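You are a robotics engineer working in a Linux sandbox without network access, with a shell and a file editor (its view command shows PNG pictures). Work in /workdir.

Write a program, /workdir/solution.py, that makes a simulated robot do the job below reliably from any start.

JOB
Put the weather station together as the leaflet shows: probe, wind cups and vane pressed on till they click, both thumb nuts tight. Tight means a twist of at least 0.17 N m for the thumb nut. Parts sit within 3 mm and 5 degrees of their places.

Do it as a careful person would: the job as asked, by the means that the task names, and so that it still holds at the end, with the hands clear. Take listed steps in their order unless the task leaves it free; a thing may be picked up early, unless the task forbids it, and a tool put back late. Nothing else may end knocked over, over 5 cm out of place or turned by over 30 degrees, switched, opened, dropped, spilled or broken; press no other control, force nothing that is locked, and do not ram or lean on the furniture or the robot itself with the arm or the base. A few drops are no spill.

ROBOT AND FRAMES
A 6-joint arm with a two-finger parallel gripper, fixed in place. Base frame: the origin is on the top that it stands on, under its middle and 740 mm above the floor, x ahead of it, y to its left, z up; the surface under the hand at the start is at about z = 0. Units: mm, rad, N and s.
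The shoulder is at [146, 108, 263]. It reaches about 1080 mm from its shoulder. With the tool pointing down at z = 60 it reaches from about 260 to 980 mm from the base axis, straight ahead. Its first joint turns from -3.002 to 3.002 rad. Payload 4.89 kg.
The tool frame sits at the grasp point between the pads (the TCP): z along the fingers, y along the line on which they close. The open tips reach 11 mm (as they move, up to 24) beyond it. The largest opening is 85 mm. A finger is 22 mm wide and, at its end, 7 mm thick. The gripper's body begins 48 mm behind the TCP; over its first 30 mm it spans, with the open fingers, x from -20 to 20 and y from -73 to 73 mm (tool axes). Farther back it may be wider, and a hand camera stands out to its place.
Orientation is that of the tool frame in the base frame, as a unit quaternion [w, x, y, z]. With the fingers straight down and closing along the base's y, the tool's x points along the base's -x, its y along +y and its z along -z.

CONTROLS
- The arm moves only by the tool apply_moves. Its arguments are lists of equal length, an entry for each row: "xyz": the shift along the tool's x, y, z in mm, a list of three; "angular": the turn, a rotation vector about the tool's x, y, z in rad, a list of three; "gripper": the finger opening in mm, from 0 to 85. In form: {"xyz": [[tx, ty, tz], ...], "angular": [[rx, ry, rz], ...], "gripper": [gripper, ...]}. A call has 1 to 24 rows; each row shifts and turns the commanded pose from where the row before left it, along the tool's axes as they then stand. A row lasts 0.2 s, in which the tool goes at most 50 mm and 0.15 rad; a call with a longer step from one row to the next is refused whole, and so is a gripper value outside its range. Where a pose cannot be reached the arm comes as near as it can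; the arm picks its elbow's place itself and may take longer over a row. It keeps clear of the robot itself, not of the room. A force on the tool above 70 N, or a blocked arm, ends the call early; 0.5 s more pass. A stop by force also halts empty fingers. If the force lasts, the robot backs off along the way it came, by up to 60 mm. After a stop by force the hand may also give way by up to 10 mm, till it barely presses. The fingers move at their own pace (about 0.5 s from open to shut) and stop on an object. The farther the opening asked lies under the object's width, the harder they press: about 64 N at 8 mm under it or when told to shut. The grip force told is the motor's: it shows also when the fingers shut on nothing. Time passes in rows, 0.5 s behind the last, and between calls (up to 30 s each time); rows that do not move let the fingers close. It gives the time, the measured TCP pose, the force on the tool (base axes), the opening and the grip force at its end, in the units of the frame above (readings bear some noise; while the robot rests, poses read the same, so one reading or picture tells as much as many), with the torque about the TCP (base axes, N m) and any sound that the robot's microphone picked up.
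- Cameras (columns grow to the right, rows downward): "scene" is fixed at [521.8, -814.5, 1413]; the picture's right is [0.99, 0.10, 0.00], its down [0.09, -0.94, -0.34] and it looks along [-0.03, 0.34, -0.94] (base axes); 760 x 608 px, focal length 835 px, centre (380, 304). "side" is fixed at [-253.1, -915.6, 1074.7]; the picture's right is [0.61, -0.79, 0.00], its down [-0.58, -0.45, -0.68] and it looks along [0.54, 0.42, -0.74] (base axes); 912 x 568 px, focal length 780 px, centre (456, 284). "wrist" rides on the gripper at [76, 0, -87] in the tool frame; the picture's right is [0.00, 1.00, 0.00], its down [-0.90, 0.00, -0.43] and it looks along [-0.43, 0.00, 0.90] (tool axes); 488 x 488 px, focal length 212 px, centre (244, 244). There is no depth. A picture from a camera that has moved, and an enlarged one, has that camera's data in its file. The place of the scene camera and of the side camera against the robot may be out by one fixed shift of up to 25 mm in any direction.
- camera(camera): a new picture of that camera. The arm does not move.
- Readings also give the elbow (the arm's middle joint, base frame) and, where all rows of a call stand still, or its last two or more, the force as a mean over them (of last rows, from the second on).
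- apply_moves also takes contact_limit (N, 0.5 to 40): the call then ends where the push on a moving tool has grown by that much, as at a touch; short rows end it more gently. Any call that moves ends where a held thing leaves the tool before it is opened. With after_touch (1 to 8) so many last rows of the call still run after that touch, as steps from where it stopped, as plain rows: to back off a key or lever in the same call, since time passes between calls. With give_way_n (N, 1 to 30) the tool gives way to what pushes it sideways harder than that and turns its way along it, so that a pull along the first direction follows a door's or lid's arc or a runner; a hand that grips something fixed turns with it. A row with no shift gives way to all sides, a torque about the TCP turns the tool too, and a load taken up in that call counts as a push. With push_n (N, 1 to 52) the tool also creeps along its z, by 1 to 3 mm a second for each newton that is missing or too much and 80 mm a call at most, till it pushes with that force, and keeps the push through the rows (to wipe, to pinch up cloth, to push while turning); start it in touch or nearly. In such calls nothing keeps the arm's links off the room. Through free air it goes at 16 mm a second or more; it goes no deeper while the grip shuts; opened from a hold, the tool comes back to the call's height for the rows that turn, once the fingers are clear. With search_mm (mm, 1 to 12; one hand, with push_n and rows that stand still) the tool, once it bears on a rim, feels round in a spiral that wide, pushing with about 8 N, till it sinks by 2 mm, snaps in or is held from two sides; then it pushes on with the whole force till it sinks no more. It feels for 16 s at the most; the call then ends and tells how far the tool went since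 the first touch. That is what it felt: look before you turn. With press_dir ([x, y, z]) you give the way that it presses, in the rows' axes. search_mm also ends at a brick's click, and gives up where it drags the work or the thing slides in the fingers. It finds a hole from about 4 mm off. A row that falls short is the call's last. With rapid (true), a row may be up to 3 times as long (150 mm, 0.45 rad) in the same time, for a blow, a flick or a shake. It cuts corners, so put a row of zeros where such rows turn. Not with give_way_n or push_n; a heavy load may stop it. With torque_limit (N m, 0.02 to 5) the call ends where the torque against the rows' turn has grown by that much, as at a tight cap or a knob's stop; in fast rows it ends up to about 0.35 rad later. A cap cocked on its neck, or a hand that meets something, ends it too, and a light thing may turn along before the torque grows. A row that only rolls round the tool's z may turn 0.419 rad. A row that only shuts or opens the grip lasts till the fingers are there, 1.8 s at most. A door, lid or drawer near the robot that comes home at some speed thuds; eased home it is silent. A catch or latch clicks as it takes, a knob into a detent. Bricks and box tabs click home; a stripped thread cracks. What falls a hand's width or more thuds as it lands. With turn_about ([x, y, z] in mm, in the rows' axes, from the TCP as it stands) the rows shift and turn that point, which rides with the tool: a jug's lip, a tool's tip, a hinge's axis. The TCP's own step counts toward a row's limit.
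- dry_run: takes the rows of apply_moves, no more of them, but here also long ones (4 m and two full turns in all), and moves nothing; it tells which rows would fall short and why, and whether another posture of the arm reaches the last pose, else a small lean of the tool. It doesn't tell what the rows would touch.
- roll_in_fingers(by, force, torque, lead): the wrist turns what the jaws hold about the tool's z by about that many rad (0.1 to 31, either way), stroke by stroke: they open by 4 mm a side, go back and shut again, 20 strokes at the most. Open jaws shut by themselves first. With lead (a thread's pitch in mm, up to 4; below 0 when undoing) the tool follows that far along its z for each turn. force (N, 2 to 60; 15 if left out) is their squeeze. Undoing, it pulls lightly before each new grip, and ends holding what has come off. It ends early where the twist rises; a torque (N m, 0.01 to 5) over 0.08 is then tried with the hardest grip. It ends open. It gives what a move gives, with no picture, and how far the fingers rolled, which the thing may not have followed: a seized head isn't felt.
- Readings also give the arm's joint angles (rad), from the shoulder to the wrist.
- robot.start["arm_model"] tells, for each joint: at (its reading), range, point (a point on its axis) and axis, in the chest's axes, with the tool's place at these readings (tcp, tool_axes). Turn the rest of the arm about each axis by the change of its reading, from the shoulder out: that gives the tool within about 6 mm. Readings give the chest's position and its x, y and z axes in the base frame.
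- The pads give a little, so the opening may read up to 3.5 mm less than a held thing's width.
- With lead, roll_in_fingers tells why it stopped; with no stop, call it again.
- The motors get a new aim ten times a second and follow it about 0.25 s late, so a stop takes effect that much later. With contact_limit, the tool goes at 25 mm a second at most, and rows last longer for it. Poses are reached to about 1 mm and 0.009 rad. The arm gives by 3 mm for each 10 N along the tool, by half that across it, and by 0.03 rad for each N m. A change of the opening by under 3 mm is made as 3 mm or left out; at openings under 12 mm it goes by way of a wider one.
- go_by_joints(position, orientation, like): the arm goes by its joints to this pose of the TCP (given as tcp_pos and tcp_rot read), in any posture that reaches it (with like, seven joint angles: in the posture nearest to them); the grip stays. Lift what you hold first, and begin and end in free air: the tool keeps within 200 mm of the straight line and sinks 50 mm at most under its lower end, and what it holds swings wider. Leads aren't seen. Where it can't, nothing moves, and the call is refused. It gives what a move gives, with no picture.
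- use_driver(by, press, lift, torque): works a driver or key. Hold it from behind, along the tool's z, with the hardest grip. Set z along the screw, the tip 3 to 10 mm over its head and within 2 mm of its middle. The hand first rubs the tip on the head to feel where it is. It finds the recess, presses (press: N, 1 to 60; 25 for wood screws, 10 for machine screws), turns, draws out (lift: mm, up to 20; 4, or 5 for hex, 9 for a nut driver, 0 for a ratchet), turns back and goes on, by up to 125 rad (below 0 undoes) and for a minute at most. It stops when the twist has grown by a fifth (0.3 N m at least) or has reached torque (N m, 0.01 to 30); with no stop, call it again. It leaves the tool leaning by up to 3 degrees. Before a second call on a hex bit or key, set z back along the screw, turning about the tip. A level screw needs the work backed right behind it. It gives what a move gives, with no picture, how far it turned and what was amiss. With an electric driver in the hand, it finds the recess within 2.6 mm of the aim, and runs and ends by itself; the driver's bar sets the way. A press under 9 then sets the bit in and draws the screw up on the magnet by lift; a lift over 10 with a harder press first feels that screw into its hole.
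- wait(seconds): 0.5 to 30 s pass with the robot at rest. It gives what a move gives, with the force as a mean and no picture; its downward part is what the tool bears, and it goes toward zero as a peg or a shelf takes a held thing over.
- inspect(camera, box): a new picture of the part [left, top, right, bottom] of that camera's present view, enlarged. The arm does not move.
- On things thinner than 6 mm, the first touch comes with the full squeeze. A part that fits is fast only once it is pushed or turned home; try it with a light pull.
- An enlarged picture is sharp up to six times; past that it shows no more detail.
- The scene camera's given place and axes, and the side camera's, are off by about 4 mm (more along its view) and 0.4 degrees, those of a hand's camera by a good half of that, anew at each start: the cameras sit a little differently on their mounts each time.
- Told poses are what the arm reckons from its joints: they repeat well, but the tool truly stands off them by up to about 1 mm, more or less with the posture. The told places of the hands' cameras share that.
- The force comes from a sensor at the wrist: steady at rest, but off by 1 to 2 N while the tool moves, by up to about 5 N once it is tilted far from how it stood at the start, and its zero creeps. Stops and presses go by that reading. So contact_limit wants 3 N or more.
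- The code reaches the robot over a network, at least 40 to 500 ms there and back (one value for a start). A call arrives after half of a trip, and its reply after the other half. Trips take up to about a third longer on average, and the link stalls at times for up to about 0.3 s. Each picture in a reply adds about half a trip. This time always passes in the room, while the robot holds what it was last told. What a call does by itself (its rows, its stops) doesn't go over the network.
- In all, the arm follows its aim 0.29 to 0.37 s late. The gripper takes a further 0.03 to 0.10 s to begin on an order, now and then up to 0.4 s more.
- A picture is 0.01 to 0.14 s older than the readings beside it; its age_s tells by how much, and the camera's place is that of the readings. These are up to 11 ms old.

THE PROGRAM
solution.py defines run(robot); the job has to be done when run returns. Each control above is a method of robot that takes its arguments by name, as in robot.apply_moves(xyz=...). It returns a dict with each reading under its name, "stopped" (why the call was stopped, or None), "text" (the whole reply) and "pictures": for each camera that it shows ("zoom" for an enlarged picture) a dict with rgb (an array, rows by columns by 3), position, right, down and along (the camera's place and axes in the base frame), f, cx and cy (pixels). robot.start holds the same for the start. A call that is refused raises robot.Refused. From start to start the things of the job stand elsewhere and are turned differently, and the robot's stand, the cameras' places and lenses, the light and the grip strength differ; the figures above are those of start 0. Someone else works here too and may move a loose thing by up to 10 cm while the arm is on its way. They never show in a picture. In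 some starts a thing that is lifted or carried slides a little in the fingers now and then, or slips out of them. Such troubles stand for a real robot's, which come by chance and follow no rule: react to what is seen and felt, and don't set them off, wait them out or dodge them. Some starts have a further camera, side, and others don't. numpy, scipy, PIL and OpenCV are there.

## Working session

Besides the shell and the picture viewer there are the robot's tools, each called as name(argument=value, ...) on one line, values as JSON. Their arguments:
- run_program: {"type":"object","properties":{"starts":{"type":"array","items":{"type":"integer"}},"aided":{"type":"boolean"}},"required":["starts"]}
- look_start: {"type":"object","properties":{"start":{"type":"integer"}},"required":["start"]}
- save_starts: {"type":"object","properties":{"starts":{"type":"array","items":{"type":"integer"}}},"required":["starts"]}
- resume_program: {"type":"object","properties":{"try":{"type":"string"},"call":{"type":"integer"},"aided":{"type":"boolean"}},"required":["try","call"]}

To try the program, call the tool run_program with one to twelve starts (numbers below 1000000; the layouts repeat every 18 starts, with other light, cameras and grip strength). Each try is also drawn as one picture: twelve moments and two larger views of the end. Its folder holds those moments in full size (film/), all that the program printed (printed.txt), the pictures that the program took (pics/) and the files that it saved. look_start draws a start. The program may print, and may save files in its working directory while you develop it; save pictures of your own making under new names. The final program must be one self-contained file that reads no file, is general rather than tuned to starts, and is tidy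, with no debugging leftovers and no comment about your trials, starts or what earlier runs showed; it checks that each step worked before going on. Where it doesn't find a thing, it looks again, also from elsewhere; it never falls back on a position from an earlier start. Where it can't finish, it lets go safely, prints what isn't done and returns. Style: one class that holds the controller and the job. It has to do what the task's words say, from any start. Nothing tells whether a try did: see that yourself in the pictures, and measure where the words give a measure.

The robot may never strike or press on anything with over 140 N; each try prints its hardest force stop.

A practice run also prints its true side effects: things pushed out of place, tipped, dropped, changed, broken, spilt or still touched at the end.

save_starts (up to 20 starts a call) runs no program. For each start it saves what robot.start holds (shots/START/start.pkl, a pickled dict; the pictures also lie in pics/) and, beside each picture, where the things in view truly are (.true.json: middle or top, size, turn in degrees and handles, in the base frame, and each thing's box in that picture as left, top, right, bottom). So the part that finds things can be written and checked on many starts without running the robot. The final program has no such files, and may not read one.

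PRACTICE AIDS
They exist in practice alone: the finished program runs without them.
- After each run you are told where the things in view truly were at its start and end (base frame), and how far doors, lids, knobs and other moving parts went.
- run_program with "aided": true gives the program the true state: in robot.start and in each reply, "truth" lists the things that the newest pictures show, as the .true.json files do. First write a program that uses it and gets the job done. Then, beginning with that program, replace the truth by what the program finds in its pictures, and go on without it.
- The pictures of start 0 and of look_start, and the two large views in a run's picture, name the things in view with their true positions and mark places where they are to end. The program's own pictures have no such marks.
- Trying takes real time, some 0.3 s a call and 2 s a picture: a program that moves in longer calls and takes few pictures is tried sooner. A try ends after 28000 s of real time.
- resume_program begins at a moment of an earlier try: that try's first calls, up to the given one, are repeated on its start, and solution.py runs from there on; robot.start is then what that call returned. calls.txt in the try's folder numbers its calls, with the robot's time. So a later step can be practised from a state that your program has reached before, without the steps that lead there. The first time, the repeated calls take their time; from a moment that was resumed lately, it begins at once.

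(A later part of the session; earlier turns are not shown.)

View /workdir/dev/view/b.png

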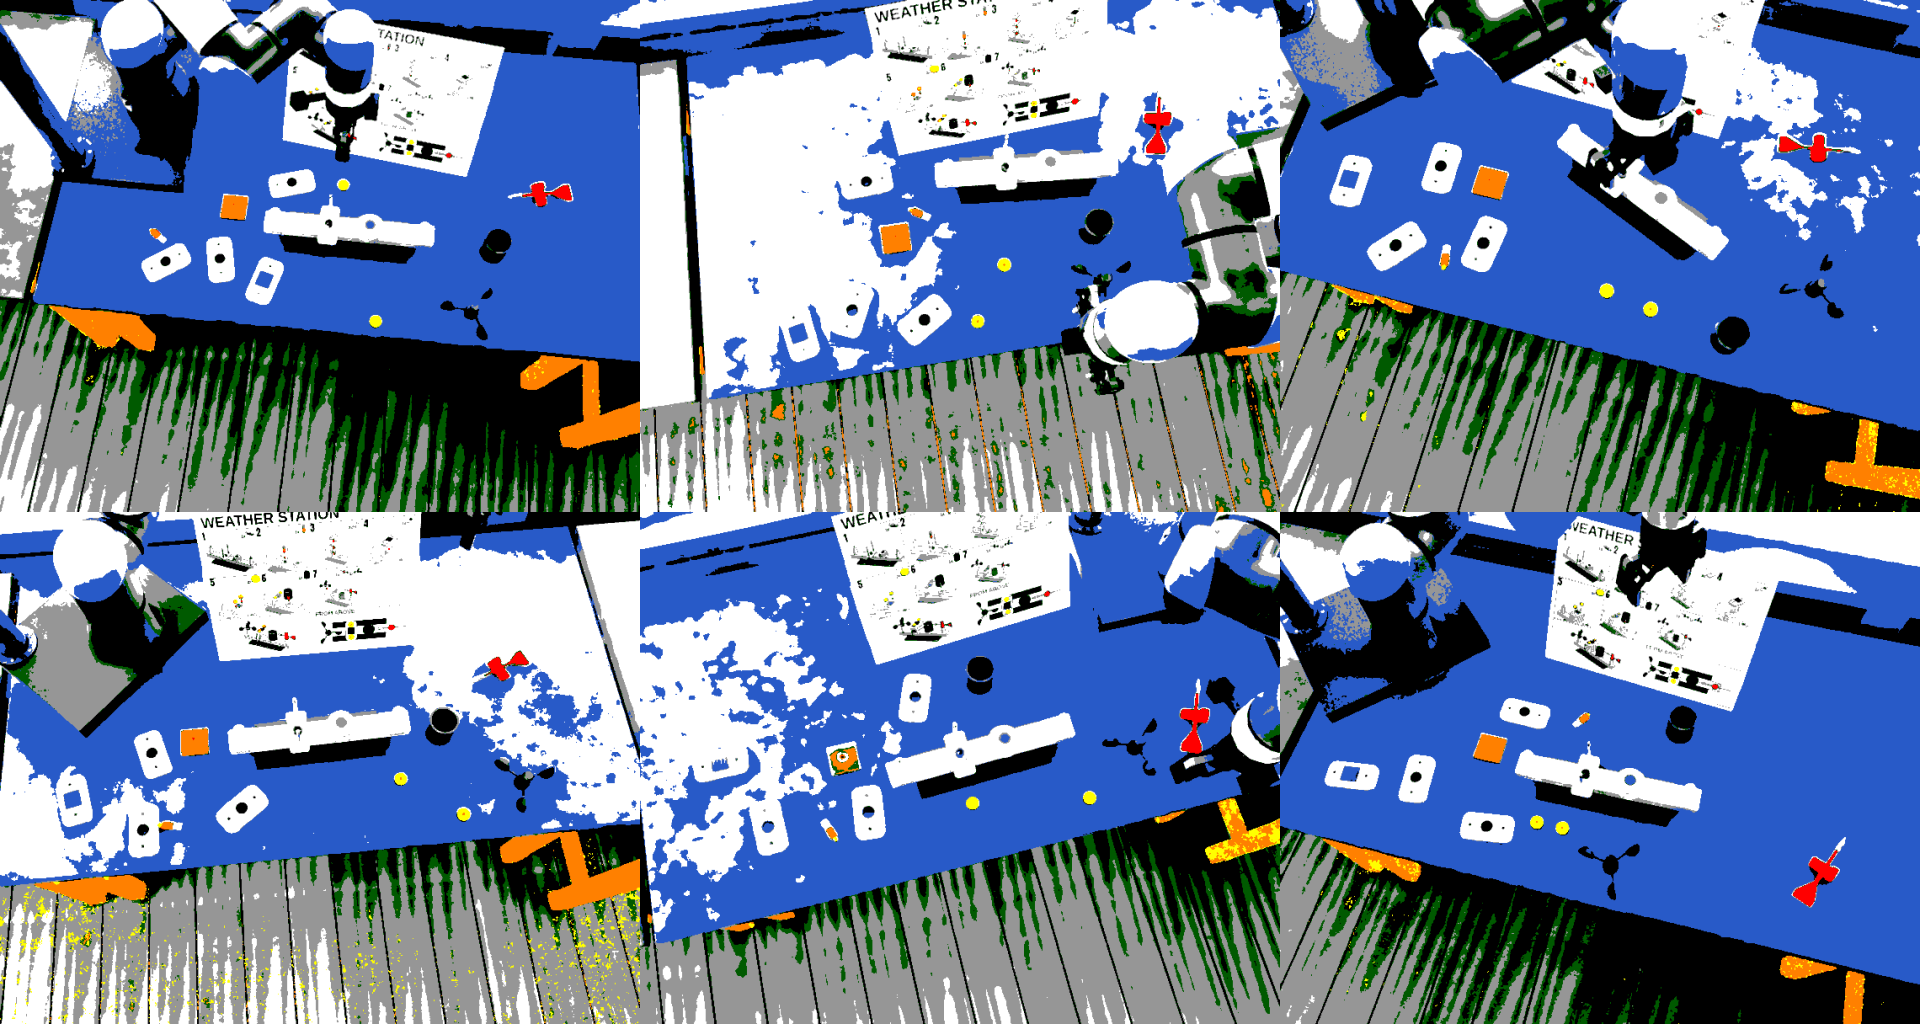

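```bash
cd /workdir && ls -la . dev dev/src runs && cat dev/src/10_geom.py dev/src/20_parts.py
```

```text
.:
total 40
drwxr-xr-x  7 agent agent 4096 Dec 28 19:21 .
drwxr-xr-x 22 root  root  4096 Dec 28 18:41 ..
drwxr-xr-x  4 agent agent 4096 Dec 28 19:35 dev
drwxr-xr-x  2 agent agent 4096 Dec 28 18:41 pics
drwxr-xr-x  6 agent agent 4096 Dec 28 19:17 runs
drwxr-xr-x 56 agent agent 4096 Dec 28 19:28 shots
-rw-r--r--  1 agent agent 5565 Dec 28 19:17 solution.py
drwxr-xr-x  3 agent agent 4096 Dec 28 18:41 start0

dev:
total 80
drwxr-xr-x 4 agent agent 4096 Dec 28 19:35 .
drwxr-xr-x 7 agent agent 4096 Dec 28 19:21 ..
-rw-r--r-- 1 agent agent 1145 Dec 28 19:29 col.py
-rw-r--r-- 1 agent agent 1840 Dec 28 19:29 col2.py
-rw-r--r-- 1 agent agent 1547 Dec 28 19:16 d1.py
-rw-r--r-- 1 agent agent 3747 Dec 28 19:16 d2.py
-rw-r--r-- 1 agent agent  639 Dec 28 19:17 d3.py
-rw-r--r-- 1 agent agent 2451 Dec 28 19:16 dims.py
-rw-r--r-- 1 agent agent 1612 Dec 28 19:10 e1.py
-rw-r--r-- 1 agent agent 2423 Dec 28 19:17 e2.py
-rw-r--r-- 1 agent agent  278 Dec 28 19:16 fix0.pkl
-rw-r--r-- 1 agent agent 3142 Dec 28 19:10 lib0.py
-rw-r--r-- 1 agent agent 1495 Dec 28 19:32 load.py
-rw-r--r-- 1 agent agent 1023 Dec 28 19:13 mont.py
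drwxr-xr-x 2 agent agent 4096 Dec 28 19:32 src
-rw-r--r-- 1 agent agent 1828 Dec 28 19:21 st.py
-rw-r--r-- 1 agent agent  459 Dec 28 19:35 t_col.py
-rw-r--r-- 1 agent agent 1282 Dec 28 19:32 t_det.py
-rw-r--r-- 1 agent agent 2599 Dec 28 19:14 tri.py
drwxr-xr-x 2 agent agent 4096 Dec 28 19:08 view

dev/src:
total 40
drwxr-xr-x 2 agent agent 4096 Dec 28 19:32 .
drwxr-xr-x 4 agent agent 4096 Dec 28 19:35 ..
-rw-r--r-- 1 agent agent 6353 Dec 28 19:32 10_geom.py
-rw-r--r-- 1 agent agent 4998 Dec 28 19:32 20_parts.py
-rw-r--r-- 1 agent agent 6188 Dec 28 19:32 30_vision.py
-rw-r--r-- 1 agent agent 7424 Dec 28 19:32 40_detect.py

runs:
total 24
drwxr-xr-x 6 agent agent 4096 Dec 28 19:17 .
drwxr-xr-x 7 agent agent 4096 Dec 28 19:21 ..
drwxr-xr-x 3 agent agent 4096 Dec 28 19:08 002_start4
drwxr-xr-x 4 agent agent 4096 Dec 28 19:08 003_start4
drwxr-xr-x 4 agent agent 4096 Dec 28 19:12 004_start0
drwxr-xr-x 4 agent agent 4096 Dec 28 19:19 005_start0
"""Assembles the weather station: probe, louver plates, lid, thumb nuts, funnel, cups and vane.

Parts are found by colour and outline, measured by fitting their edges in enlarged pictures of
the hand camera, measured again in the fingers, and set in place by touch.
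Lengths are in mm, angles in rad, forces in N; poses are 4 x 4 matrices.
"""
from itertools import product
from types import SimpleNamespace

import cv2
import numpy as np
from scipy.spatial.transform import Rotation

PI = np.pi
X, Y, Z = np.eye(3)


# ---------------------------------------------------------------- poses

def pose(at=(0, 0, 0), turn=(0, 0, 0)):
    """The pose with this place and this rotation vector."""
    out = np.eye(4)
    out[:3, :3] = cv2.Rodrigues(np.array(turn, float))[0]
    out[:3, 3] = at
    return out


def spin(axis, angle):
    return pose(turn=axis * angle)


def inverse(frame):
    out = np.eye(4)
    out[:3, :3] = frame[:3, :3].T
    out[:3, 3] = -frame[:3, :3].T @ frame[:3, 3]
    return out


def carry(frame, points):
    return np.asarray(points, float) @ frame[:3, :3].T + frame[:3, 3]


def turn_of(frame):
    return Rotation.from_matrix(frame[:3, :3]).as_rotvec()


def yaw_of(frame):
    return np.arctan2(frame[1, 0], frame[0, 0])


def lean_of(frame):
    """The angle between a frame's z and the vertical."""
    return np.arccos(np.clip(frame[2, 2], -1, 1))


def wrap(angle, period=2 * PI):
    return (angle + period / 2) % period - period / 2


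def norm(vector):
    return np.linalg.norm(vector, axis=-1)


def unit(vector):
    return vector / np.maximum(norm(vector), 1e-9)[..., None]


def apart(a, b):
    return norm(a[:3, 3] - b[:3, 3])


def at_height(frame, height):
    return pose(Z * (height - frame[2, 3])) @ frame


def between(a, b, share):
    out = a @ pose(turn=share * turn_of(inverse(a) @ b))
    out[:3, 3] = a[:3, 3] + share * (b[:3, 3] - a[:3, 3])
    return out


# ---------------------------------------------------------------- shapes

def solid(z, r, colour=None, half=(0, 0), at=(0, 0, 0), turn=(0, 0, 0), low=None, top=None, side=None):
    """A cone, cylinder or rounded box: the rectangle `half`, widened by r, between the heights z.

    low, top and side mark its lower rim, upper rim and flanks as edges to be looked for:
    -1 darker inside than outside, 1 lighter inside, 0 any change of colour.
    """
    return SimpleNamespace(z=np.broadcast_to(z, 2).astype(float), r=np.broadcast_to(r, 2).astype(float),
                           colour=colour, half=np.array(half, float), frame=pose(at, turn),
                           low=low, top=top, side=side)


def rim(body, end, count=48):
    """Points, tangents and outward directions round one end of a solid, in the solid's frame."""
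    angle = (np.arange(count) + .5) * 2 * PI / count
    out = np.c_[np.cos(angle), np.sin(angle), 0 * angle]
    corner = np.r_[body.half, 0]
    points = np.sign(out) * corner + body.r[end] * out
    if body.half.any():
        share = np.linspace(-.95, .95, count // 3)[:, None]
        points, out = [points[1::3]], [out[1::3]]
        for way, along in ((X, Y), (-X, Y), (Y, X), (-Y, X)):
            points.append(way * (corner + body.r[end]) + share * along * corner)
            out.append(way + 0 * share)
        points, out = np.vstack(points), np.vstack(out)
    return points + Z * body.z[end], np.cross(Z, out), out


def flanks(body, eye):
    """Points, tangents and outward directions on the two outlines of a cone seen from the eye."""
    slope = (body.r[1] - body.r[0]) / (body.z[1] - body.z[0])
    radius = body.r[0] + slope * (eye[2] - body.z[0])
    spread = np.arccos(np.clip(radius / max(norm(eye[:2]), 1e-6), -1, 1))
    share = np.tile(np.linspace(.08, .92, 10), 2)[:, None]
    angle = np.arctan2(eye[1], eye[0]) + np.repeat([spread, -spread], 10)
    out = np.c_[np.cos(angle), np.sin(angle), 0 * angle]
    points = out * (body.r[0] + share * np.ptp(body.z) * slope) + Z * (body.z[0] + share * np.ptp(body.z))
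    return points, unit(Z + slope * out), out


def corners(body):
    """Points whose convex hull is the solid."""
    out = np.array([(np.cos(angle), np.sin(angle), 0) for angle in (np.arange(16) + .5) * PI / 8])
    ends = [np.sign(out) * np.r_[body.half, 0] + r * out + Z * z for z, r in zip(body.z, body.r)]
    return carry(body.frame, np.vstack(ends))


def depth_in(body, points):
    """Roughly how far points lie inside a solid; below zero they are outside."""
    local = carry(inverse(body.frame), points)
    over = np.abs(local[..., :2]) - body.half
    across = norm(np.maximum(over, 0)) + np.minimum(over.max(-1), 0) - np.interp(local[..., 2], body.z, body.r)
    along = np.maximum(body.z[0] - local[..., 2], local[..., 2] - body.z[1])
    return -np.hypot(np.maximum(across, 0), np.maximum(along, 0)) - np.minimum(np.maximum(across, along), 0)


def placed(frame, solids):
    return [SimpleNamespace(**{**vars(body), "frame": frame @ body.frame}) for body in solids]


def unmarked(solids):
    return [SimpleNamespace(**{**vars(body), "low": None, "top": None, "side": None}) for body in solids]


def edges_of(solids, eye):
    """The marked edges as rows of point, tangent, outward direction and tone."""
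    rows = []
    for body in solids:
        found = [(rim(body, end), tone) for end, tone in enumerate((body.low, body.top)) if tone is not None]
        if body.side is not None:
            found.append((flanks(body, carry(inverse(body.frame), eye)), body.side))
        turn = body.frame[:3, :3].T
        rows += [np.c_[carry(body.frame, p), t @ turn, o @ turn, np.full(len(p), tone)] for (p, t, o), tone in found]
    return np.vstack(rows)


def in_sight(points, eye, solids, margin=0.):
    """Which points no solid hides from the eye."""
    steps = np.r_[.6, 1.2, 2, 3, np.arange(4.5, 40, 2), np.arange(40, 130, 4)]
    rays = points[:, None] + unit(eye - points)[:, None] * steps[:, None]
    seen = np.ones(len(points), bool)
    for body in solids:
        if np.ptp(body.z) > 0:
            middle = carry(body.frame, Z * body.z.mean())
            size = np.hypot(norm(body.half) + body.r.max(), np.ptp(body.z) / 2) + margin
            near = seen & (norm(np.cross(middle - points, unit(eye - points))) < size)
            seen[near] = depth_in(body, rays[near]).max(1, initial=-99) < .05 - margin
    return seen


# ---------------------------------------------------------------- the parts
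# Each has its origin in the middle of its underside and z upward as it is fitted.
# The station's origin lies on the table under the probe's socket, with x toward the vane's post.

ROD_Y, ROD_TOP, DECK, PLATE_HEIGHT, POST_TOP, PIN_TOP = 32, 131.5, 56, 16, 95, 107
SPEED_X, RAIN_X, VANE_X = -110, 85, 195


def station_shape():
    shape = [solid((0, 10), 2, "black", (127, 48), (42.5, 0, 0)),
             solid((29, 50), 3, "white", (174.4, 18.9), (42.5, 0, 0), low=0, top=1),
             solid((50, DECK), 6.4, "white", (12.65, 35.6), top=1),
             solid((DECK, 66), 8.9, "black", low=-1, top=-1, side=-1),
             solid((50, 63.9), 29.1, "white", at=X * RAIN_X, top=0),
             solid((63.9, 74), 24.5, "white", at=X * RAIN_X),
             solid((74, 76), (24.5, 22.5), "white", at=X * RAIN_X),
             solid(76, 11.9, "black", at=X * RAIN_X, top=-1)]
    for y in (-ROD_Y, ROD_Y):
        shape += [solid((DECK, ROD_TOP - 1), 2.95, at=Y * y, side=0),
                  solid((ROD_TOP - 1, ROD_TOP), (2.95, 2), at=Y * y, top=0)]
    for x, radius in ((SPEED_X, 3), (VANE_X, 4.5)):
        shape += [solid((50, POST_TOP), (14, 10.05), "white", at=X * x, top=0, side=0),
                  solid((POST_TOP, PIN_TOP - 1), radius, at=X * x, side=0),
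                  solid((PIN_TOP - 1, PIN_TOP), (radius, radius - 1.05), at=X * x, top=0)]
    return shape


def plate_shape(middle):
    return [solid((0, 9), 14.8, "white", (12.25, 35.25), low=1, top=1),
            solid((9, PLATE_HEIGHT), (14.8, 6.8), "white", (12.25, 35.25)), middle,
            *(solid(PLATE_HEIGHT, 3.6, at=Y * y, top=-1) for y in (-ROD_Y, ROD_Y))]


def hub_shape(colour):
    return [solid((0, 12.4), 14.95, colour, low=0, top=0, side=0), solid((12.4, 47), 11, colour, side=0),
            solid((47, 50), (11, 8), colour, top=0, side=0)]


def wheel_shape():
    steps = np.radians([0, 22.5, 45, 67.5, 89])
    arm = [solid(16.9 * np.sin(pair), 16.9 * np.cos(pair), "black", at=(50, 2, 19), turn=X * PI / 2,
                 low=0 if pair[0] == 0 else None, side=0) for pair in zip(steps, steps[1:])]
    arm.append(solid((16, 22), 0, "black", (12, 2), X * 22))
    return hub_shape("black") + [body for k in range(3) for body in placed(spin(Z, k * 2 * PI / 3), arm)]


def vane_shape():
    boom = [solid((-44, 32), 3.3, "red", side=0), solid((-59.5, -44), 5.2, top=0, side=0),
            solid((-74, -59.5), (.3, 5.2), side=0)]
    fin = [solid((-1, 1), 0, "red", (4.2, (high - low) / 2), (x, 0, (high + low) / 2), X * PI / 2)
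           for x, low, high in ((36, 18, 28), (44.5, 15.5, 33), (53, 13, 39), (61.5, 10, 44), (70, 7.5, 44))]
    return hub_shape("red") + placed(pose(Z * 21.8, Y * PI / 2), boom) + fin


def part(shape, colour, rests, period, **grip):
    """`rests` are the poses in which it may lie on the table; it looks the same after a turn by `period`."""
    points = np.vstack([corners(body) for body in shape])
    middle = (points.min(0) + points.max(0)) / 2
    return SimpleNamespace(shape=shape, colour=colour, rests=rests, period=period, points=points, middle=middle,
                           radius=norm(points - middle).max(), **grip)


UPRIGHT = [np.eye(4)]
PARTS = {
    "station": part(station_shape(), "white", UPRIGHT, 2 * PI),
    "leaflet": part([solid((0, 296), 0, "paper", (210, 1.5), Y * -95, X * -.468, low=0, top=0),
                     solid((0, 2), 0, None, (210, 95))], "paper", UPRIGHT, 2 * PI),
    "holder": part([solid((0, 9), 2, "orange", (26.5, 26.5)), solid((9, 23), 12, "orange", top=0, side=0),
                    solid(23, 5.25, top=-1)], "orange", UPRIGHT, PI / 2),
    "probe": part([solid((0, 1.4), (3.1, 4.3), low=0, side=0), solid((1.4, 9), 4.3, side=0),
                   solid((9, 29), 7.5, "orange", low=0, top=0, side=0), solid((29, 43), 7, "steel", side=0),
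                   solid((43, 46), (7, 5), "steel", top=0, side=0)],
                  "orange", [pose(Z * 7.5, X * PI / 2)], 0, width=15, pinch=21, bite=12),
    "plate": part(plate_shape(solid(PLATE_HEIGHT, 12.1, "black", top=-1)), "white", UPRIGHT, PI,
                  width=54, pinch=7, bite=5.5),
    "lid": part(plate_shape(solid((PLATE_HEIGHT, 17.1), 0, "cell", (15.95, 16.95), top=-1)), "white", UPRIGHT, PI,
                width=54, pinch=7, bite=5.5),
    "nut": part([solid((0, 4), 7), solid((4, 14), 12.3, "brass", low=0, top=0, side=0), solid(14, 3.3, top=-1)],
                "brass", UPRIGHT, 0, width=24.6, pinch=9, bite=5.5),
    "funnel": part([solid((0, 60), 28.95, "black", low=0, top=0, side=0), solid(60, 24.9, "black", top=0)],
                   "black", UPRIGHT, 0, width=58, pinch=48, bite=12),
    "wheel": part(wheel_shape(), "black", UPRIGHT, 2 * PI / 3, width=22, pinch=39, bite=10),
    "vane": part(vane_shape(), "red", [pose(Z * 16.8, X * 1.698) @ spin(Z, turn) for turn in (-.145, PI + .145)],
                 2 * PI, width=22, pinch=39, bite=10),
}
```

```bash
cd /workdir && cat dev/src/30_vision.py dev/src/40_detect.py dev/load.py dev/t_det.py dev/lib0.py
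```

```text
# ---------------------------------------------------------------- pictures and edges

def make_view(picture, fix=np.eye(4)):
    """A picture with its camera; `fix` is the camera's true pose in its told frame."""
    told = pose(picture["position"], Rotation.from_matrix(
        np.array([picture["right"], picture["down"], picture["along"]]).T).as_rotvec())
    return SimpleNamespace(rgb=np.ascontiguousarray(picture["rgb"][..., :3]), told=told, frame=told @ fix,
                           f=picture["f"], centre=np.array([picture["cx"], picture["cy"]]) - .5,
                           free_rows=len(picture["rgb"]), hiders=[], slopes={})


def project(view, points, frame=None):
    local = carry(inverse(view.frame if frame is None else frame), points)
    return view.centre + view.f * local[..., :2] / np.maximum(local[..., 2:], 1)


def back_project(view, pixels, height):
    """Where the rays through these pixels meet the level plane at this height."""
    flat = (np.asarray(pixels, float) - view.centre) / view.f
    rays = np.concatenate([flat, np.ones(flat.shape[:-1] + (1,))], -1) @ view.frame[:3, :3].T
    return view.frame[:3, 3] + rays * (height - view.frame[2, 3]) / np.minimum(rays[..., 2:], -1e-3)


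def in_picture(view, pixels, border=2):
    return ((pixels >= border) & (pixels < np.array(view.rgb.shape[1::-1]) - border - 1)).all(-1)


def edge_strength(view, pixels, normals, tones, blur):
    """The step of colour across the normals at these pixels (rows: edges, columns: trial places)."""
    if blur not in view.slopes:
        image = cv2.GaussianBlur(np.sqrt(view.rgb.astype(np.float32) + 6) * 16, (0, 0), blur)
        view.slopes[blur] = [cv2.Sobel(image, cv2.CV_32F, dx, 1 - dx, ksize=1) * 1.25 * blur for dx in (1, 0)]
    maps = pixels.astype(np.float32)
    normals = normals.astype(np.float32)
    step = sum(cv2.remap(slope, maps, None, cv2.INTER_LINEAR) * normals[..., i, None]
               for i, slope in enumerate(view.slopes[blur]))
    signed = np.maximum(-tones[:, None] * step.mean(-1), 0)
    return np.where(tones[:, None] == 0, np.sqrt((step ** 2).mean(-1)), signed)


def visible_edges(view, solids, frame):
    """The edge samples of a shape that the view shows, with their pixels and normals there."""
    eye = carry(inverse(frame), view.frame[:3, 3])
    rows = edges_of(solids, eye)
    index = np.flatnonzero(in_picture(view, project(view, carry(frame, rows[:, :3])), 4))
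    index = index[in_sight(rows[index, :3], eye, solids)]
    index = index[in_sight(carry(frame, rows[index, :3]), view.frame[:3, 3], view.hiders, 1.)]
    rows = rows[index]
    pixels, ahead, outward = (project(view, carry(frame, rows[:, :3] + .2 * shift))
                              for shift in (0, rows[:, 3:6], rows[:, 6:9]))
    normals = unit((ahead - pixels)[:, ::-1] * (1, -1))
    normals *= np.where((normals * (outward - pixels)).sum(1) < 0, -1, 1)[:, None]
    scale = view.f / norm(rows[:, :3] - eye)
    return SimpleNamespace(points=rows[:, :3], tones=rows[:, 9], pixels=pixels, normals=normals, scale=scale,
                           index=index, eye=eye)


def match_edges(view, solids, frame, reach):
    """Moves each visible edge sample to the best colour step within `reach` mm across it."""
    seen = visible_edges(view, solids, frame)
    seen.weight = np.zeros(len(seen.points))
    if len(seen.points):
        span = max(3, int(reach * np.median(seen.scale) + 1.5))
        offsets = np.arange(-span, span + 1.)
        trial = seen.pixels[:, None] + seen.normals[:, None] * offsets[:, None]
        step = edge_strength(view, trial, seen.normals[:, None], seen.tones, 1.2)
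        peak = (step[:, 1:-1] >= step[:, :-2]) & (step[:, 1:-1] > step[:, 2:])
        merit = peak * np.sqrt(step[:, 1:-1]) * np.exp(-.6 * (offsets[1:-1] / span) ** 2)
        best, row = merit.argmax(1) + 1, np.arange(len(step))
        left, middle, right = step[row, best - 1], step[row, best], step[row, best + 1]
        shift = offsets[best] + np.clip(.5 * (left - right) / np.minimum(left - 2 * middle + right, -1e-6), -1, 1)
        seen.pixels = seen.pixels + seen.normals * shift[:, None]
        seen.weight = peak[row, best - 1] * np.clip((middle - 3) / 22, 0, 1)
    return seen


def fit_edges(views, solids, locate, spread, reaches=(2.5, 1.5, .8, .5)):
    """Fits parameters, zero at first and good to `spread`, to the edges in the views.

    locate(parameters, view) gives the poses of the shape and of the camera. Returns the parameters,
    the share of the visible edges that were found in place, and the parameters' standard errors.
    """
    spread = np.array(spread, float)
    guess, share, error = np.zeros(len(spread)), 0., spread
    for reach in reaches:
        matches = []
        for view in views:
            frame, view.frame = locate(guess * spread, view)
            matches.append(match_edges(view, solids, frame, reach))
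        weight = np.concatenate([seen.weight for seen in matches])
        if (weight > 0).sum() < 12:
            return guess * spread, 0., spread

        def misses(values):
            out = []
            for each, seen in zip(views, matches):
                shape, camera = locate(values * spread, each)
                off = project(each, carry(shape, seen.points), camera) - seen.pixels
                out.append((off * seen.normals).sum(1) / seen.scale)
            return np.concatenate(out)

        miss = misses(guess)
        slope = np.array([misses(guess + 1e-3 * way) - miss for way in np.eye(len(guess))]).T * 1e3
        step = np.zeros(len(guess))
        for width in reach * np.array([1, .6, .4, .3, .25, .25]):
            trust = weight / (1 + ((miss + slope @ step) / width) ** 2) ** 2 / .3 ** 2
            matrix = slope.T @ (trust[:, None] * slope) + np.eye(len(guess))
            step = -np.linalg.solve(matrix, slope.T @ (trust * miss) + guess)
        guess = guess + step
        slack = np.maximum(.3, 1 / np.concatenate([seen.scale for seen in matches]))
        share = np.mean((weight > .1) & (np.abs(miss + slope @ step) < slack))
        error = np.sqrt(np.diag(np.linalg.inv(matrix))) * spread
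    return guess * spread, share, error


# ---------------------------------------------------------------- finding things by colour and outline

def colour_maps(rgb):
    """Which pixels have each of the parts' colours, judged against the blue table round them."""
    red, green, blue = cv2.split(cv2.GaussianBlur(rgb.astype(np.float32), (0, 0), .6) + 6)
    warmth, hue = (red - blue) / (red + blue), (green - blue) / np.maximum(red - blue, 1)
    bluish = (warmth < -.17) & (blue > green)
    usual = np.percentile(blue[bluish], 60) if bluish.mean() > .02 else np.percentile(blue, 70)
    lit = (bluish & (blue > .5 * usual)).astype(np.float32)
    level = (cv2.blur(blue * lit, (91, 91)) + .03 * usual) / (cv2.blur(lit, (91, 91)) + .03)
    black = (blue < .45 * level) & (red < .35 * level) & (warmth < .12)
    grey = (warmth > -.19) & (warmth < .07)
    maps = {"table": bluish & ~black, "black": black, "white": grey & (red > .62 * level),
            "paper": grey & (red > .4 * level), "steel": (warmth > -.3) & (warmth < .1) & (red > .35 * level),
            "cell": (warmth < -.08) & (red < .7 * level),
            "red": (warmth > .12) & (hue < .17), "orange": (warmth > .08) & (hue > .17) & (hue < .62),
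            "brass": (warmth > .045) & (hue > .55) & (hue < 1.6)}
    return {name: mask.astype(np.float32) for name, mask in maps.items()}


def overhead(view, maps, centre, radius, pixel):
    """The colour maps as a camera at the same place would see them looking straight down."""
    eye = view.frame[:3, 3]
    size = int(2 * radius / pixel)
    top = SimpleNamespace(frame=pose(eye, X * PI), f=eye[2] / pixel, pixel=pixel,
                          centre=size / 2 + (eye[:2] - centre[:2]) * (1, -1) / pixel)
    ground = back_project(top, np.stack(np.meshgrid(np.arange(size), np.arange(size)), -1), 0)
    source = project(view, ground).astype(np.float32)
    blur = max(.3, .4 * pixel * view.f / norm(eye - centre))
    top.maps = {name: cv2.remap(cv2.GaussianBlur(mask, (0, 0), blur), source, None, cv2.INTER_LINEAR)
                for name, mask in maps.items()}
    return top


def template(top, kind, frame):
    """The regions of each colour that a part covers, and the table round it; with their upper left pixel."""
    shape = PARTS[kind].shape
    hulls = [carry(frame, corners(body)) for body in shape]
    outlines = [project(top, hull) for hull in hulls]
    ring = int(np.clip(PARTS[kind].radius / 7, 6, 30) / top.pixel)
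    low = np.floor(np.vstack(outlines).min(0)).astype(int) - ring - 2
    high = np.ceil(np.vstack(outlines).max(0)).astype(int) + ring + 3
    names = sorted({body.colour for body in shape if body.colour})
    canvas = np.zeros((high - low)[::-1], np.uint8)
    for k in np.argsort([round(hull[:, 2].max(), 1) for hull in hulls], kind="stable"):
        label = 2 + names.index(shape[k].colour) if shape[k].colour else 1
        cv2.fillConvexPoly(canvas, cv2.convexHull(((outlines[k] - low) * 16).astype(np.int32)), label, shift=4)
    away = cv2.distanceTransform((canvas == 0).astype(np.uint8), cv2.DIST_L2, 3)
    regions = {name: canvas == 2 + k for k, name in enumerate(names)}
    regions["table"] = (away > 0) & (away <= ring)
    return {name: mask.astype(np.float32) for name, mask in regions.items() if mask.any()}, low


def slide_template(top, kind, frame, reach):
    """The best score of a part shifted by up to `reach` mm on the table, and its pose there."""
    regions, low = template(top, kind, frame)
    span = int(reach / top.pixel) + 1
    size = np.array(regions["table"].shape[::-1]) + 2 * span

    def covered(name, region):
        window = cv2.warpAffine(top.maps[name], np.c_[np.eye(2), span - low], tuple(int(n) for n in size))
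        return np.maximum(cv2.matchTemplate(window, region, cv2.TM_CCORR) / region.sum(), 0)

    score = 1.
    for name, region in regions.items():
        shown = covered("shown", region)
        agrees = covered(name, region) / np.maximum(shown, .5)
        score = score * (agrees if name in (PARTS[kind].colour, "table") else .3 + .7 * agrees)
    row, column = np.unravel_index(score.argmax(), score.shape)
    shift = np.array([column - span, span - row, 0]) * top.pixel
    return score[row, column], pose(shift * (1 - carry(frame, PARTS[kind].middle)[2] / top.frame[2, 3])) @ frame


def seeds(top, kind, count):
    """Places where the part's colour is dense and the table is near."""
    model = PARTS[kind]
    size = int(model.radius / top.pixel) | 1
    wide = 3 * size
    lure = cv2.GaussianBlur(top.maps[model.colour], (0, 0), size / 2.5)
    lure *= cv2.blur(top.maps["table"], (wide, wide)) ** (1 if kind == "leaflet" else 2)
    for _ in range(count):
        _, best, _, spot = cv2.minMaxLoc(lure)
        if best < .025:
            return
        yield back_project(top, spot, carry(model.rests[0], model.middle)[2])
        cv2.circle(lure, spot, size, 0, -1)


def middle_of(thing):
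    return carry(thing.frame, PARTS[thing.kind].middle)


def detect(view, kinds, centre, radius, suits=lambda kind, frame: True):
    """The things of these kinds that a view shows within `radius` of a point, best first."""
    maps = colour_maps(view.rgb)
    maps["shown"] = np.ones(view.rgb.shape[:2], np.float32)
    for mask in maps.values():
        mask[view.free_rows:] = 0
    tops, found = {}, []
    for kind in kinds:
        model = PARTS[kind]
        pixel = {"leaflet": 8, "station": 3}.get(kind, 1.5 if radius > 150 else 1)
        if pixel not in tops:
            tops[pixel] = overhead(view, maps, centre, radius + 80 * pixel, pixel)
        top = tops[pixel]

        def turned(frame, angle):
            pivot = pose(carry(frame, model.middle))
            return pivot @ spin(Z, angle) @ inverse(pivot) @ frame

        def best_of(frames, reach):
            return max((slide_template(top, kind, frame, reach) for frame in frames if suits(kind, frame)),
                       key=lambda result: result[0], default=(0, None))

        for spot in seeds(top, kind, 10 if model.colour in ("white", "black") else 6):
            frames = []
            for rest in model.rests:
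                start = pose((spot - carry(rest, model.middle)) * (1, 1, 0)) @ rest
                period = model.period if rest[2, 2] > .99 else 2 * PI
                frames += [turned(start, angle) for angle in np.arange(0, period + 1e-6, PI / 12)]
            score, frame = best_of(frames, .6 * model.radius)
            for step in (.09, .03):
                if score > .2:
                    score, frame = best_of([turned(frame, k * step) for k in range(-2, 3)], 2 * step * model.radius)
            if score > .3 and norm((carry(frame, model.middle) - centre)[:2]) < radius:
                found.append(SimpleNamespace(kind=kind, frame=frame, score=score))
    kept = []
    for thing in sorted(found, key=lambda thing: -thing.score):
        if not any(overlap(thing, other) for other in kept):
            kept.append(thing)
    return kept


def overlap(a, b):
    """Whether two sightings are too close to be of different things."""
    if a.kind == b.kind:
        return norm(middle_of(a) - middle_of(b)) < .7 * PARTS[a.kind].radius + 8
    small, large = sorted((a, b), key=lambda thing: PARTS[thing.kind].radius)
    column = carry(inverse(large.frame), middle_of(small) * (1, 1, 0) + np.arange(1, 60, 4)[:, None] * Z)
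    return any(depth_in(body, column).max() > 0 for body in PARTS[large.kind].shape)
import sys,pickle,json,glob,time,os
os.environ['OPENBLAS_NUM_THREADS']='1'
for _f in sorted(glob.glob('/workdir/dev/src/*.py')): exec(compile(open(_f).read(),_f,'exec'))
sys.path.insert(0,'/workdir/dev'); from mont import mont
NAMES={'base':'station'}
def truth(s):
    T={}
    for k in range(s%18,54,18):
      for f in glob.glob(f'/workdir/shots/{k}/pics/*.true.json'):
        for t in json.load(open(f))['things']:
            n=t['name'].split()[-1]; t['kind']=NAMES.get(n,n)
            if not any(o['kind']==t['kind'] and norm(np.array(o['centre'])-t['centre'])<5 for o in T.values()): T[(n,tuple(t['centre']))]=t
    return list(T.values())
def start(s): return pickle.load(open(f'/workdir/shots/{s}/start.pkl','rb'))
def draw(view,things):
    im=view.rgb.copy()
    for t in things:
        for b in PARTS[t.kind].shape:
            cv2.polylines(im,[cv2.convexHull((project(view,carry(t.frame,corners(b)))*8).astype(np.int32))],True,(255,255,0),1,cv2.LINE_AA,3)
        cv2.putText(im,f"{t.kind[:3]}{getattr(t,'score',0)*100:.0f}",tuple((project(view,middle_of(t))+(8,-8)).astype(int)),0,.45,(255,0,255),1)
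    return im
def overlay(view,solids,frame,reach=.5):
    im=view.rgb.copy(); s=visible_edges(view,solids,frame); m=match_edges(view,solids,frame,reach)
    for p,q,w,sc in zip(s.pixels,m.pixels,m.weight,m.scale):
        ok=w>.1 and norm(p-q)/sc<max(.3,1/sc)
        cv2.circle(im,tuple((p*8).astype(int)),10,(0,255,0) if ok else (255,0,255),-1,cv2.LINE_AA,3)
    return im
exec(open('/workdir/dev/load.py').read())
cam=sys.argv[1]; ims=[]
for s in eval(sys.argv[2]):
    v=make_view(start(s)['pictures'][cam]); t0=time.time()
    st=detect(v,['station'],np.array([60.,0,0]),1100)
    if not st: print(s,'no station'); continue
    c=middle_of(st[0]); T=truth(s)
    lf=detect(v,['leaflet'],c,600,lambda k,f: unit((c-f[:3,3])[:2])@-f[:2,1]>.5)
    ps=detect(v,[k for k in PARTS if k not in('station','leaflet')],c,750)
    off=c-np.array([t for t in T if t['kind']=='station'][0]['centre']); off[2]=0
    out=[];used=set()
    for th in st+lf+ps:
        m=[(norm((middle_of(th)-off-t['centre'])[:2]),i) for i,t in enumerate(T) if t['kind']==th.kind]
        if m and min(m)[0]<45:
            i=min(m)[1]; used.add(i); dy=np.degrees(wrap(yaw_of(th.frame)-np.radians(T[i]['yaw']+(90 if th.kind=='probe' else 0)),PARTS[th.kind].period or 2*PI)) if th.kind not in('nut','funnel') else 0
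            if th.score<.55 or min(m)[0]>22 or abs(dy)>6: out.append(f"{th.kind}{th.score:.2f}/d{min(m)[0]:.0f}/a{dy:.0f}")
        else: out.append(f"FP:{th.kind}{th.score:.2f}")
    print(s,f'{time.time()-t0:.1f}s',' '.join(out),'MISS',[t['kind'] for i,t in enumerate(T) if i not in used])
    ims.append(draw(v,st+lf+ps))
mont(ims[:6],'/workdir/dev/view/a.png',3,640)
import numpy as np, pickle, time
from scipy.spatial.transform import Rotation as Rot
R0=np.diag([-1.,1,-1])
def rz(a): return Rot.from_rotvec([0,0,a]).as_matrix()
def ry(a): return Rot.from_rotvec([0,a,0]).as_matrix()
def rx(a): return Rot.from_rotvec([a,0,0]).as_matrix()
def down(yaw,pitch=0): return rz(yaw)@ry(pitch)@R0
CAM=np.array([76.,0,-87])
class X:
    def __init__(s,robot):
        s.r=robot; s.take(robot.start); s.g=85.; s.log=[]
        s.truth=robot.start.get('truth')
    def take(s,d):
        s.d=d; s.p=np.array(d['tcp_pos'],float); w,x,y,z=d['tcp_rot']; s.R=Rot.from_quat([x,y,z,w]).as_matrix()
        return d
    def rows(s,p,R,step=50,ang=.149):
        rv=Rot.from_matrix(s.R.T@R).as_rotvec(); dp=np.array(p,float)-s.p
        n=max(1,int(np.ceil(max(np.linalg.norm(dp)/(step-.1),np.linalg.norm(rv)/ang))))
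        xyz=[];an=[];Rc=s.R
        for i in range(n):
            xyz.append((Rc.T@dp/n).tolist()); an.append((rv/n).tolist()); Rc=Rc@Rot.from_rotvec(rv/n).as_matrix()
        return xyz,an
    def go(s,p,R=None,g=None,step=50,verbose=False,**kw):
        if R is None: R=s.R
        if g is not None: s.g=g
        xyz,an=s.rows(p,R,step)
        for i in range(0,len(xyz),24):
            t=time.time()
            d=s.take(s.r.apply_moves(xyz=xyz[i:i+24],angular=an[i:i+24],gripper=[s.g]*len(xyz[i:i+24]),**kw))
            if d['stopped']: break
        print('go',np.round(p,1),'err',np.round(s.p-p,2),np.round(Rot.from_matrix(s.R@R.T).as_rotvec(),4),'F',d['ft_force'],'w',d['gripper_width'],d['stopped'],'t',d['t'],list(d.get('pictures',{})),round(time.time()-t,1))
        if verbose: print(d['text'])
        return d
    def grip(s,g,n=1):
        s.g=g
        d=s.take(s.r.apply_moves(xyz=[[0,0,0]]*n,angular=[[0,0,0]]*n,gripper=[g]*n))
        print('grip',g,d['gripper_width'],d['gripper_force'],d['ft_force'],d['stopped'])
        return d
    def zoom(s,name,P,rad,cam='wrist',ref=None):
        if cam=='wrist':
            pos=s.p+s.R@CAM; A=s.R@np.array([[0,1,0],[-.9026,0,-.4305],[-.4305,0,.9026]]).T; f=211.6;cx=cy=244;W=H=488
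        else:
            c=s.r.start['pictures'][cam]; pos=c['position']; A=np.array([c['right'],c['down'],c['along']]).T; f=c['f'];cx=c['cx'];cy=c['cy'];H,W=c['rgb'].shape[:2]
        v=A.T@(np.array(P,float)-pos); u=cx+f*v[0]/v[2]; w=cy+f*v[1]/v[2]; h=max(f*rad/v[2],H/12)
        box=[int(max(0,u-h)),int(max(0,w-h)),int(min(W,u+h)),int(min(H,w+h))]
        d=s.r.inspect(camera=cam,box=box); pic=dict(d['pictures']['zoom']); pic.update(name=name,p=s.p.copy(),R=s.R.copy(),w=s.d['gripper_width'],q=s.d['joint angles'],cam=cam,box=box)
        s.log.append(pic); return pic
    def view(s,name,P,rad,dist,yaw,pitch=0,off=0.):
        """camera ray to P lies `off` rad from the tool's z (toward the TCP)"""
        R=down(yaw,pitch); ray=R@np.array([-np.sin(off),0,np.cos(off)])
        s.go(np.array(P)-dist*ray-R@CAM,R)
        return s.zoom(name,P,rad)
    def save(s):
        pickle.dump(s.log,open('log.pkl','wb'))
    def thing(s,n,k=0):
        T=s.truth
        if isinstance(T,dict): T=T['things']
        return [t for t in T if n in t['name']][k]
```

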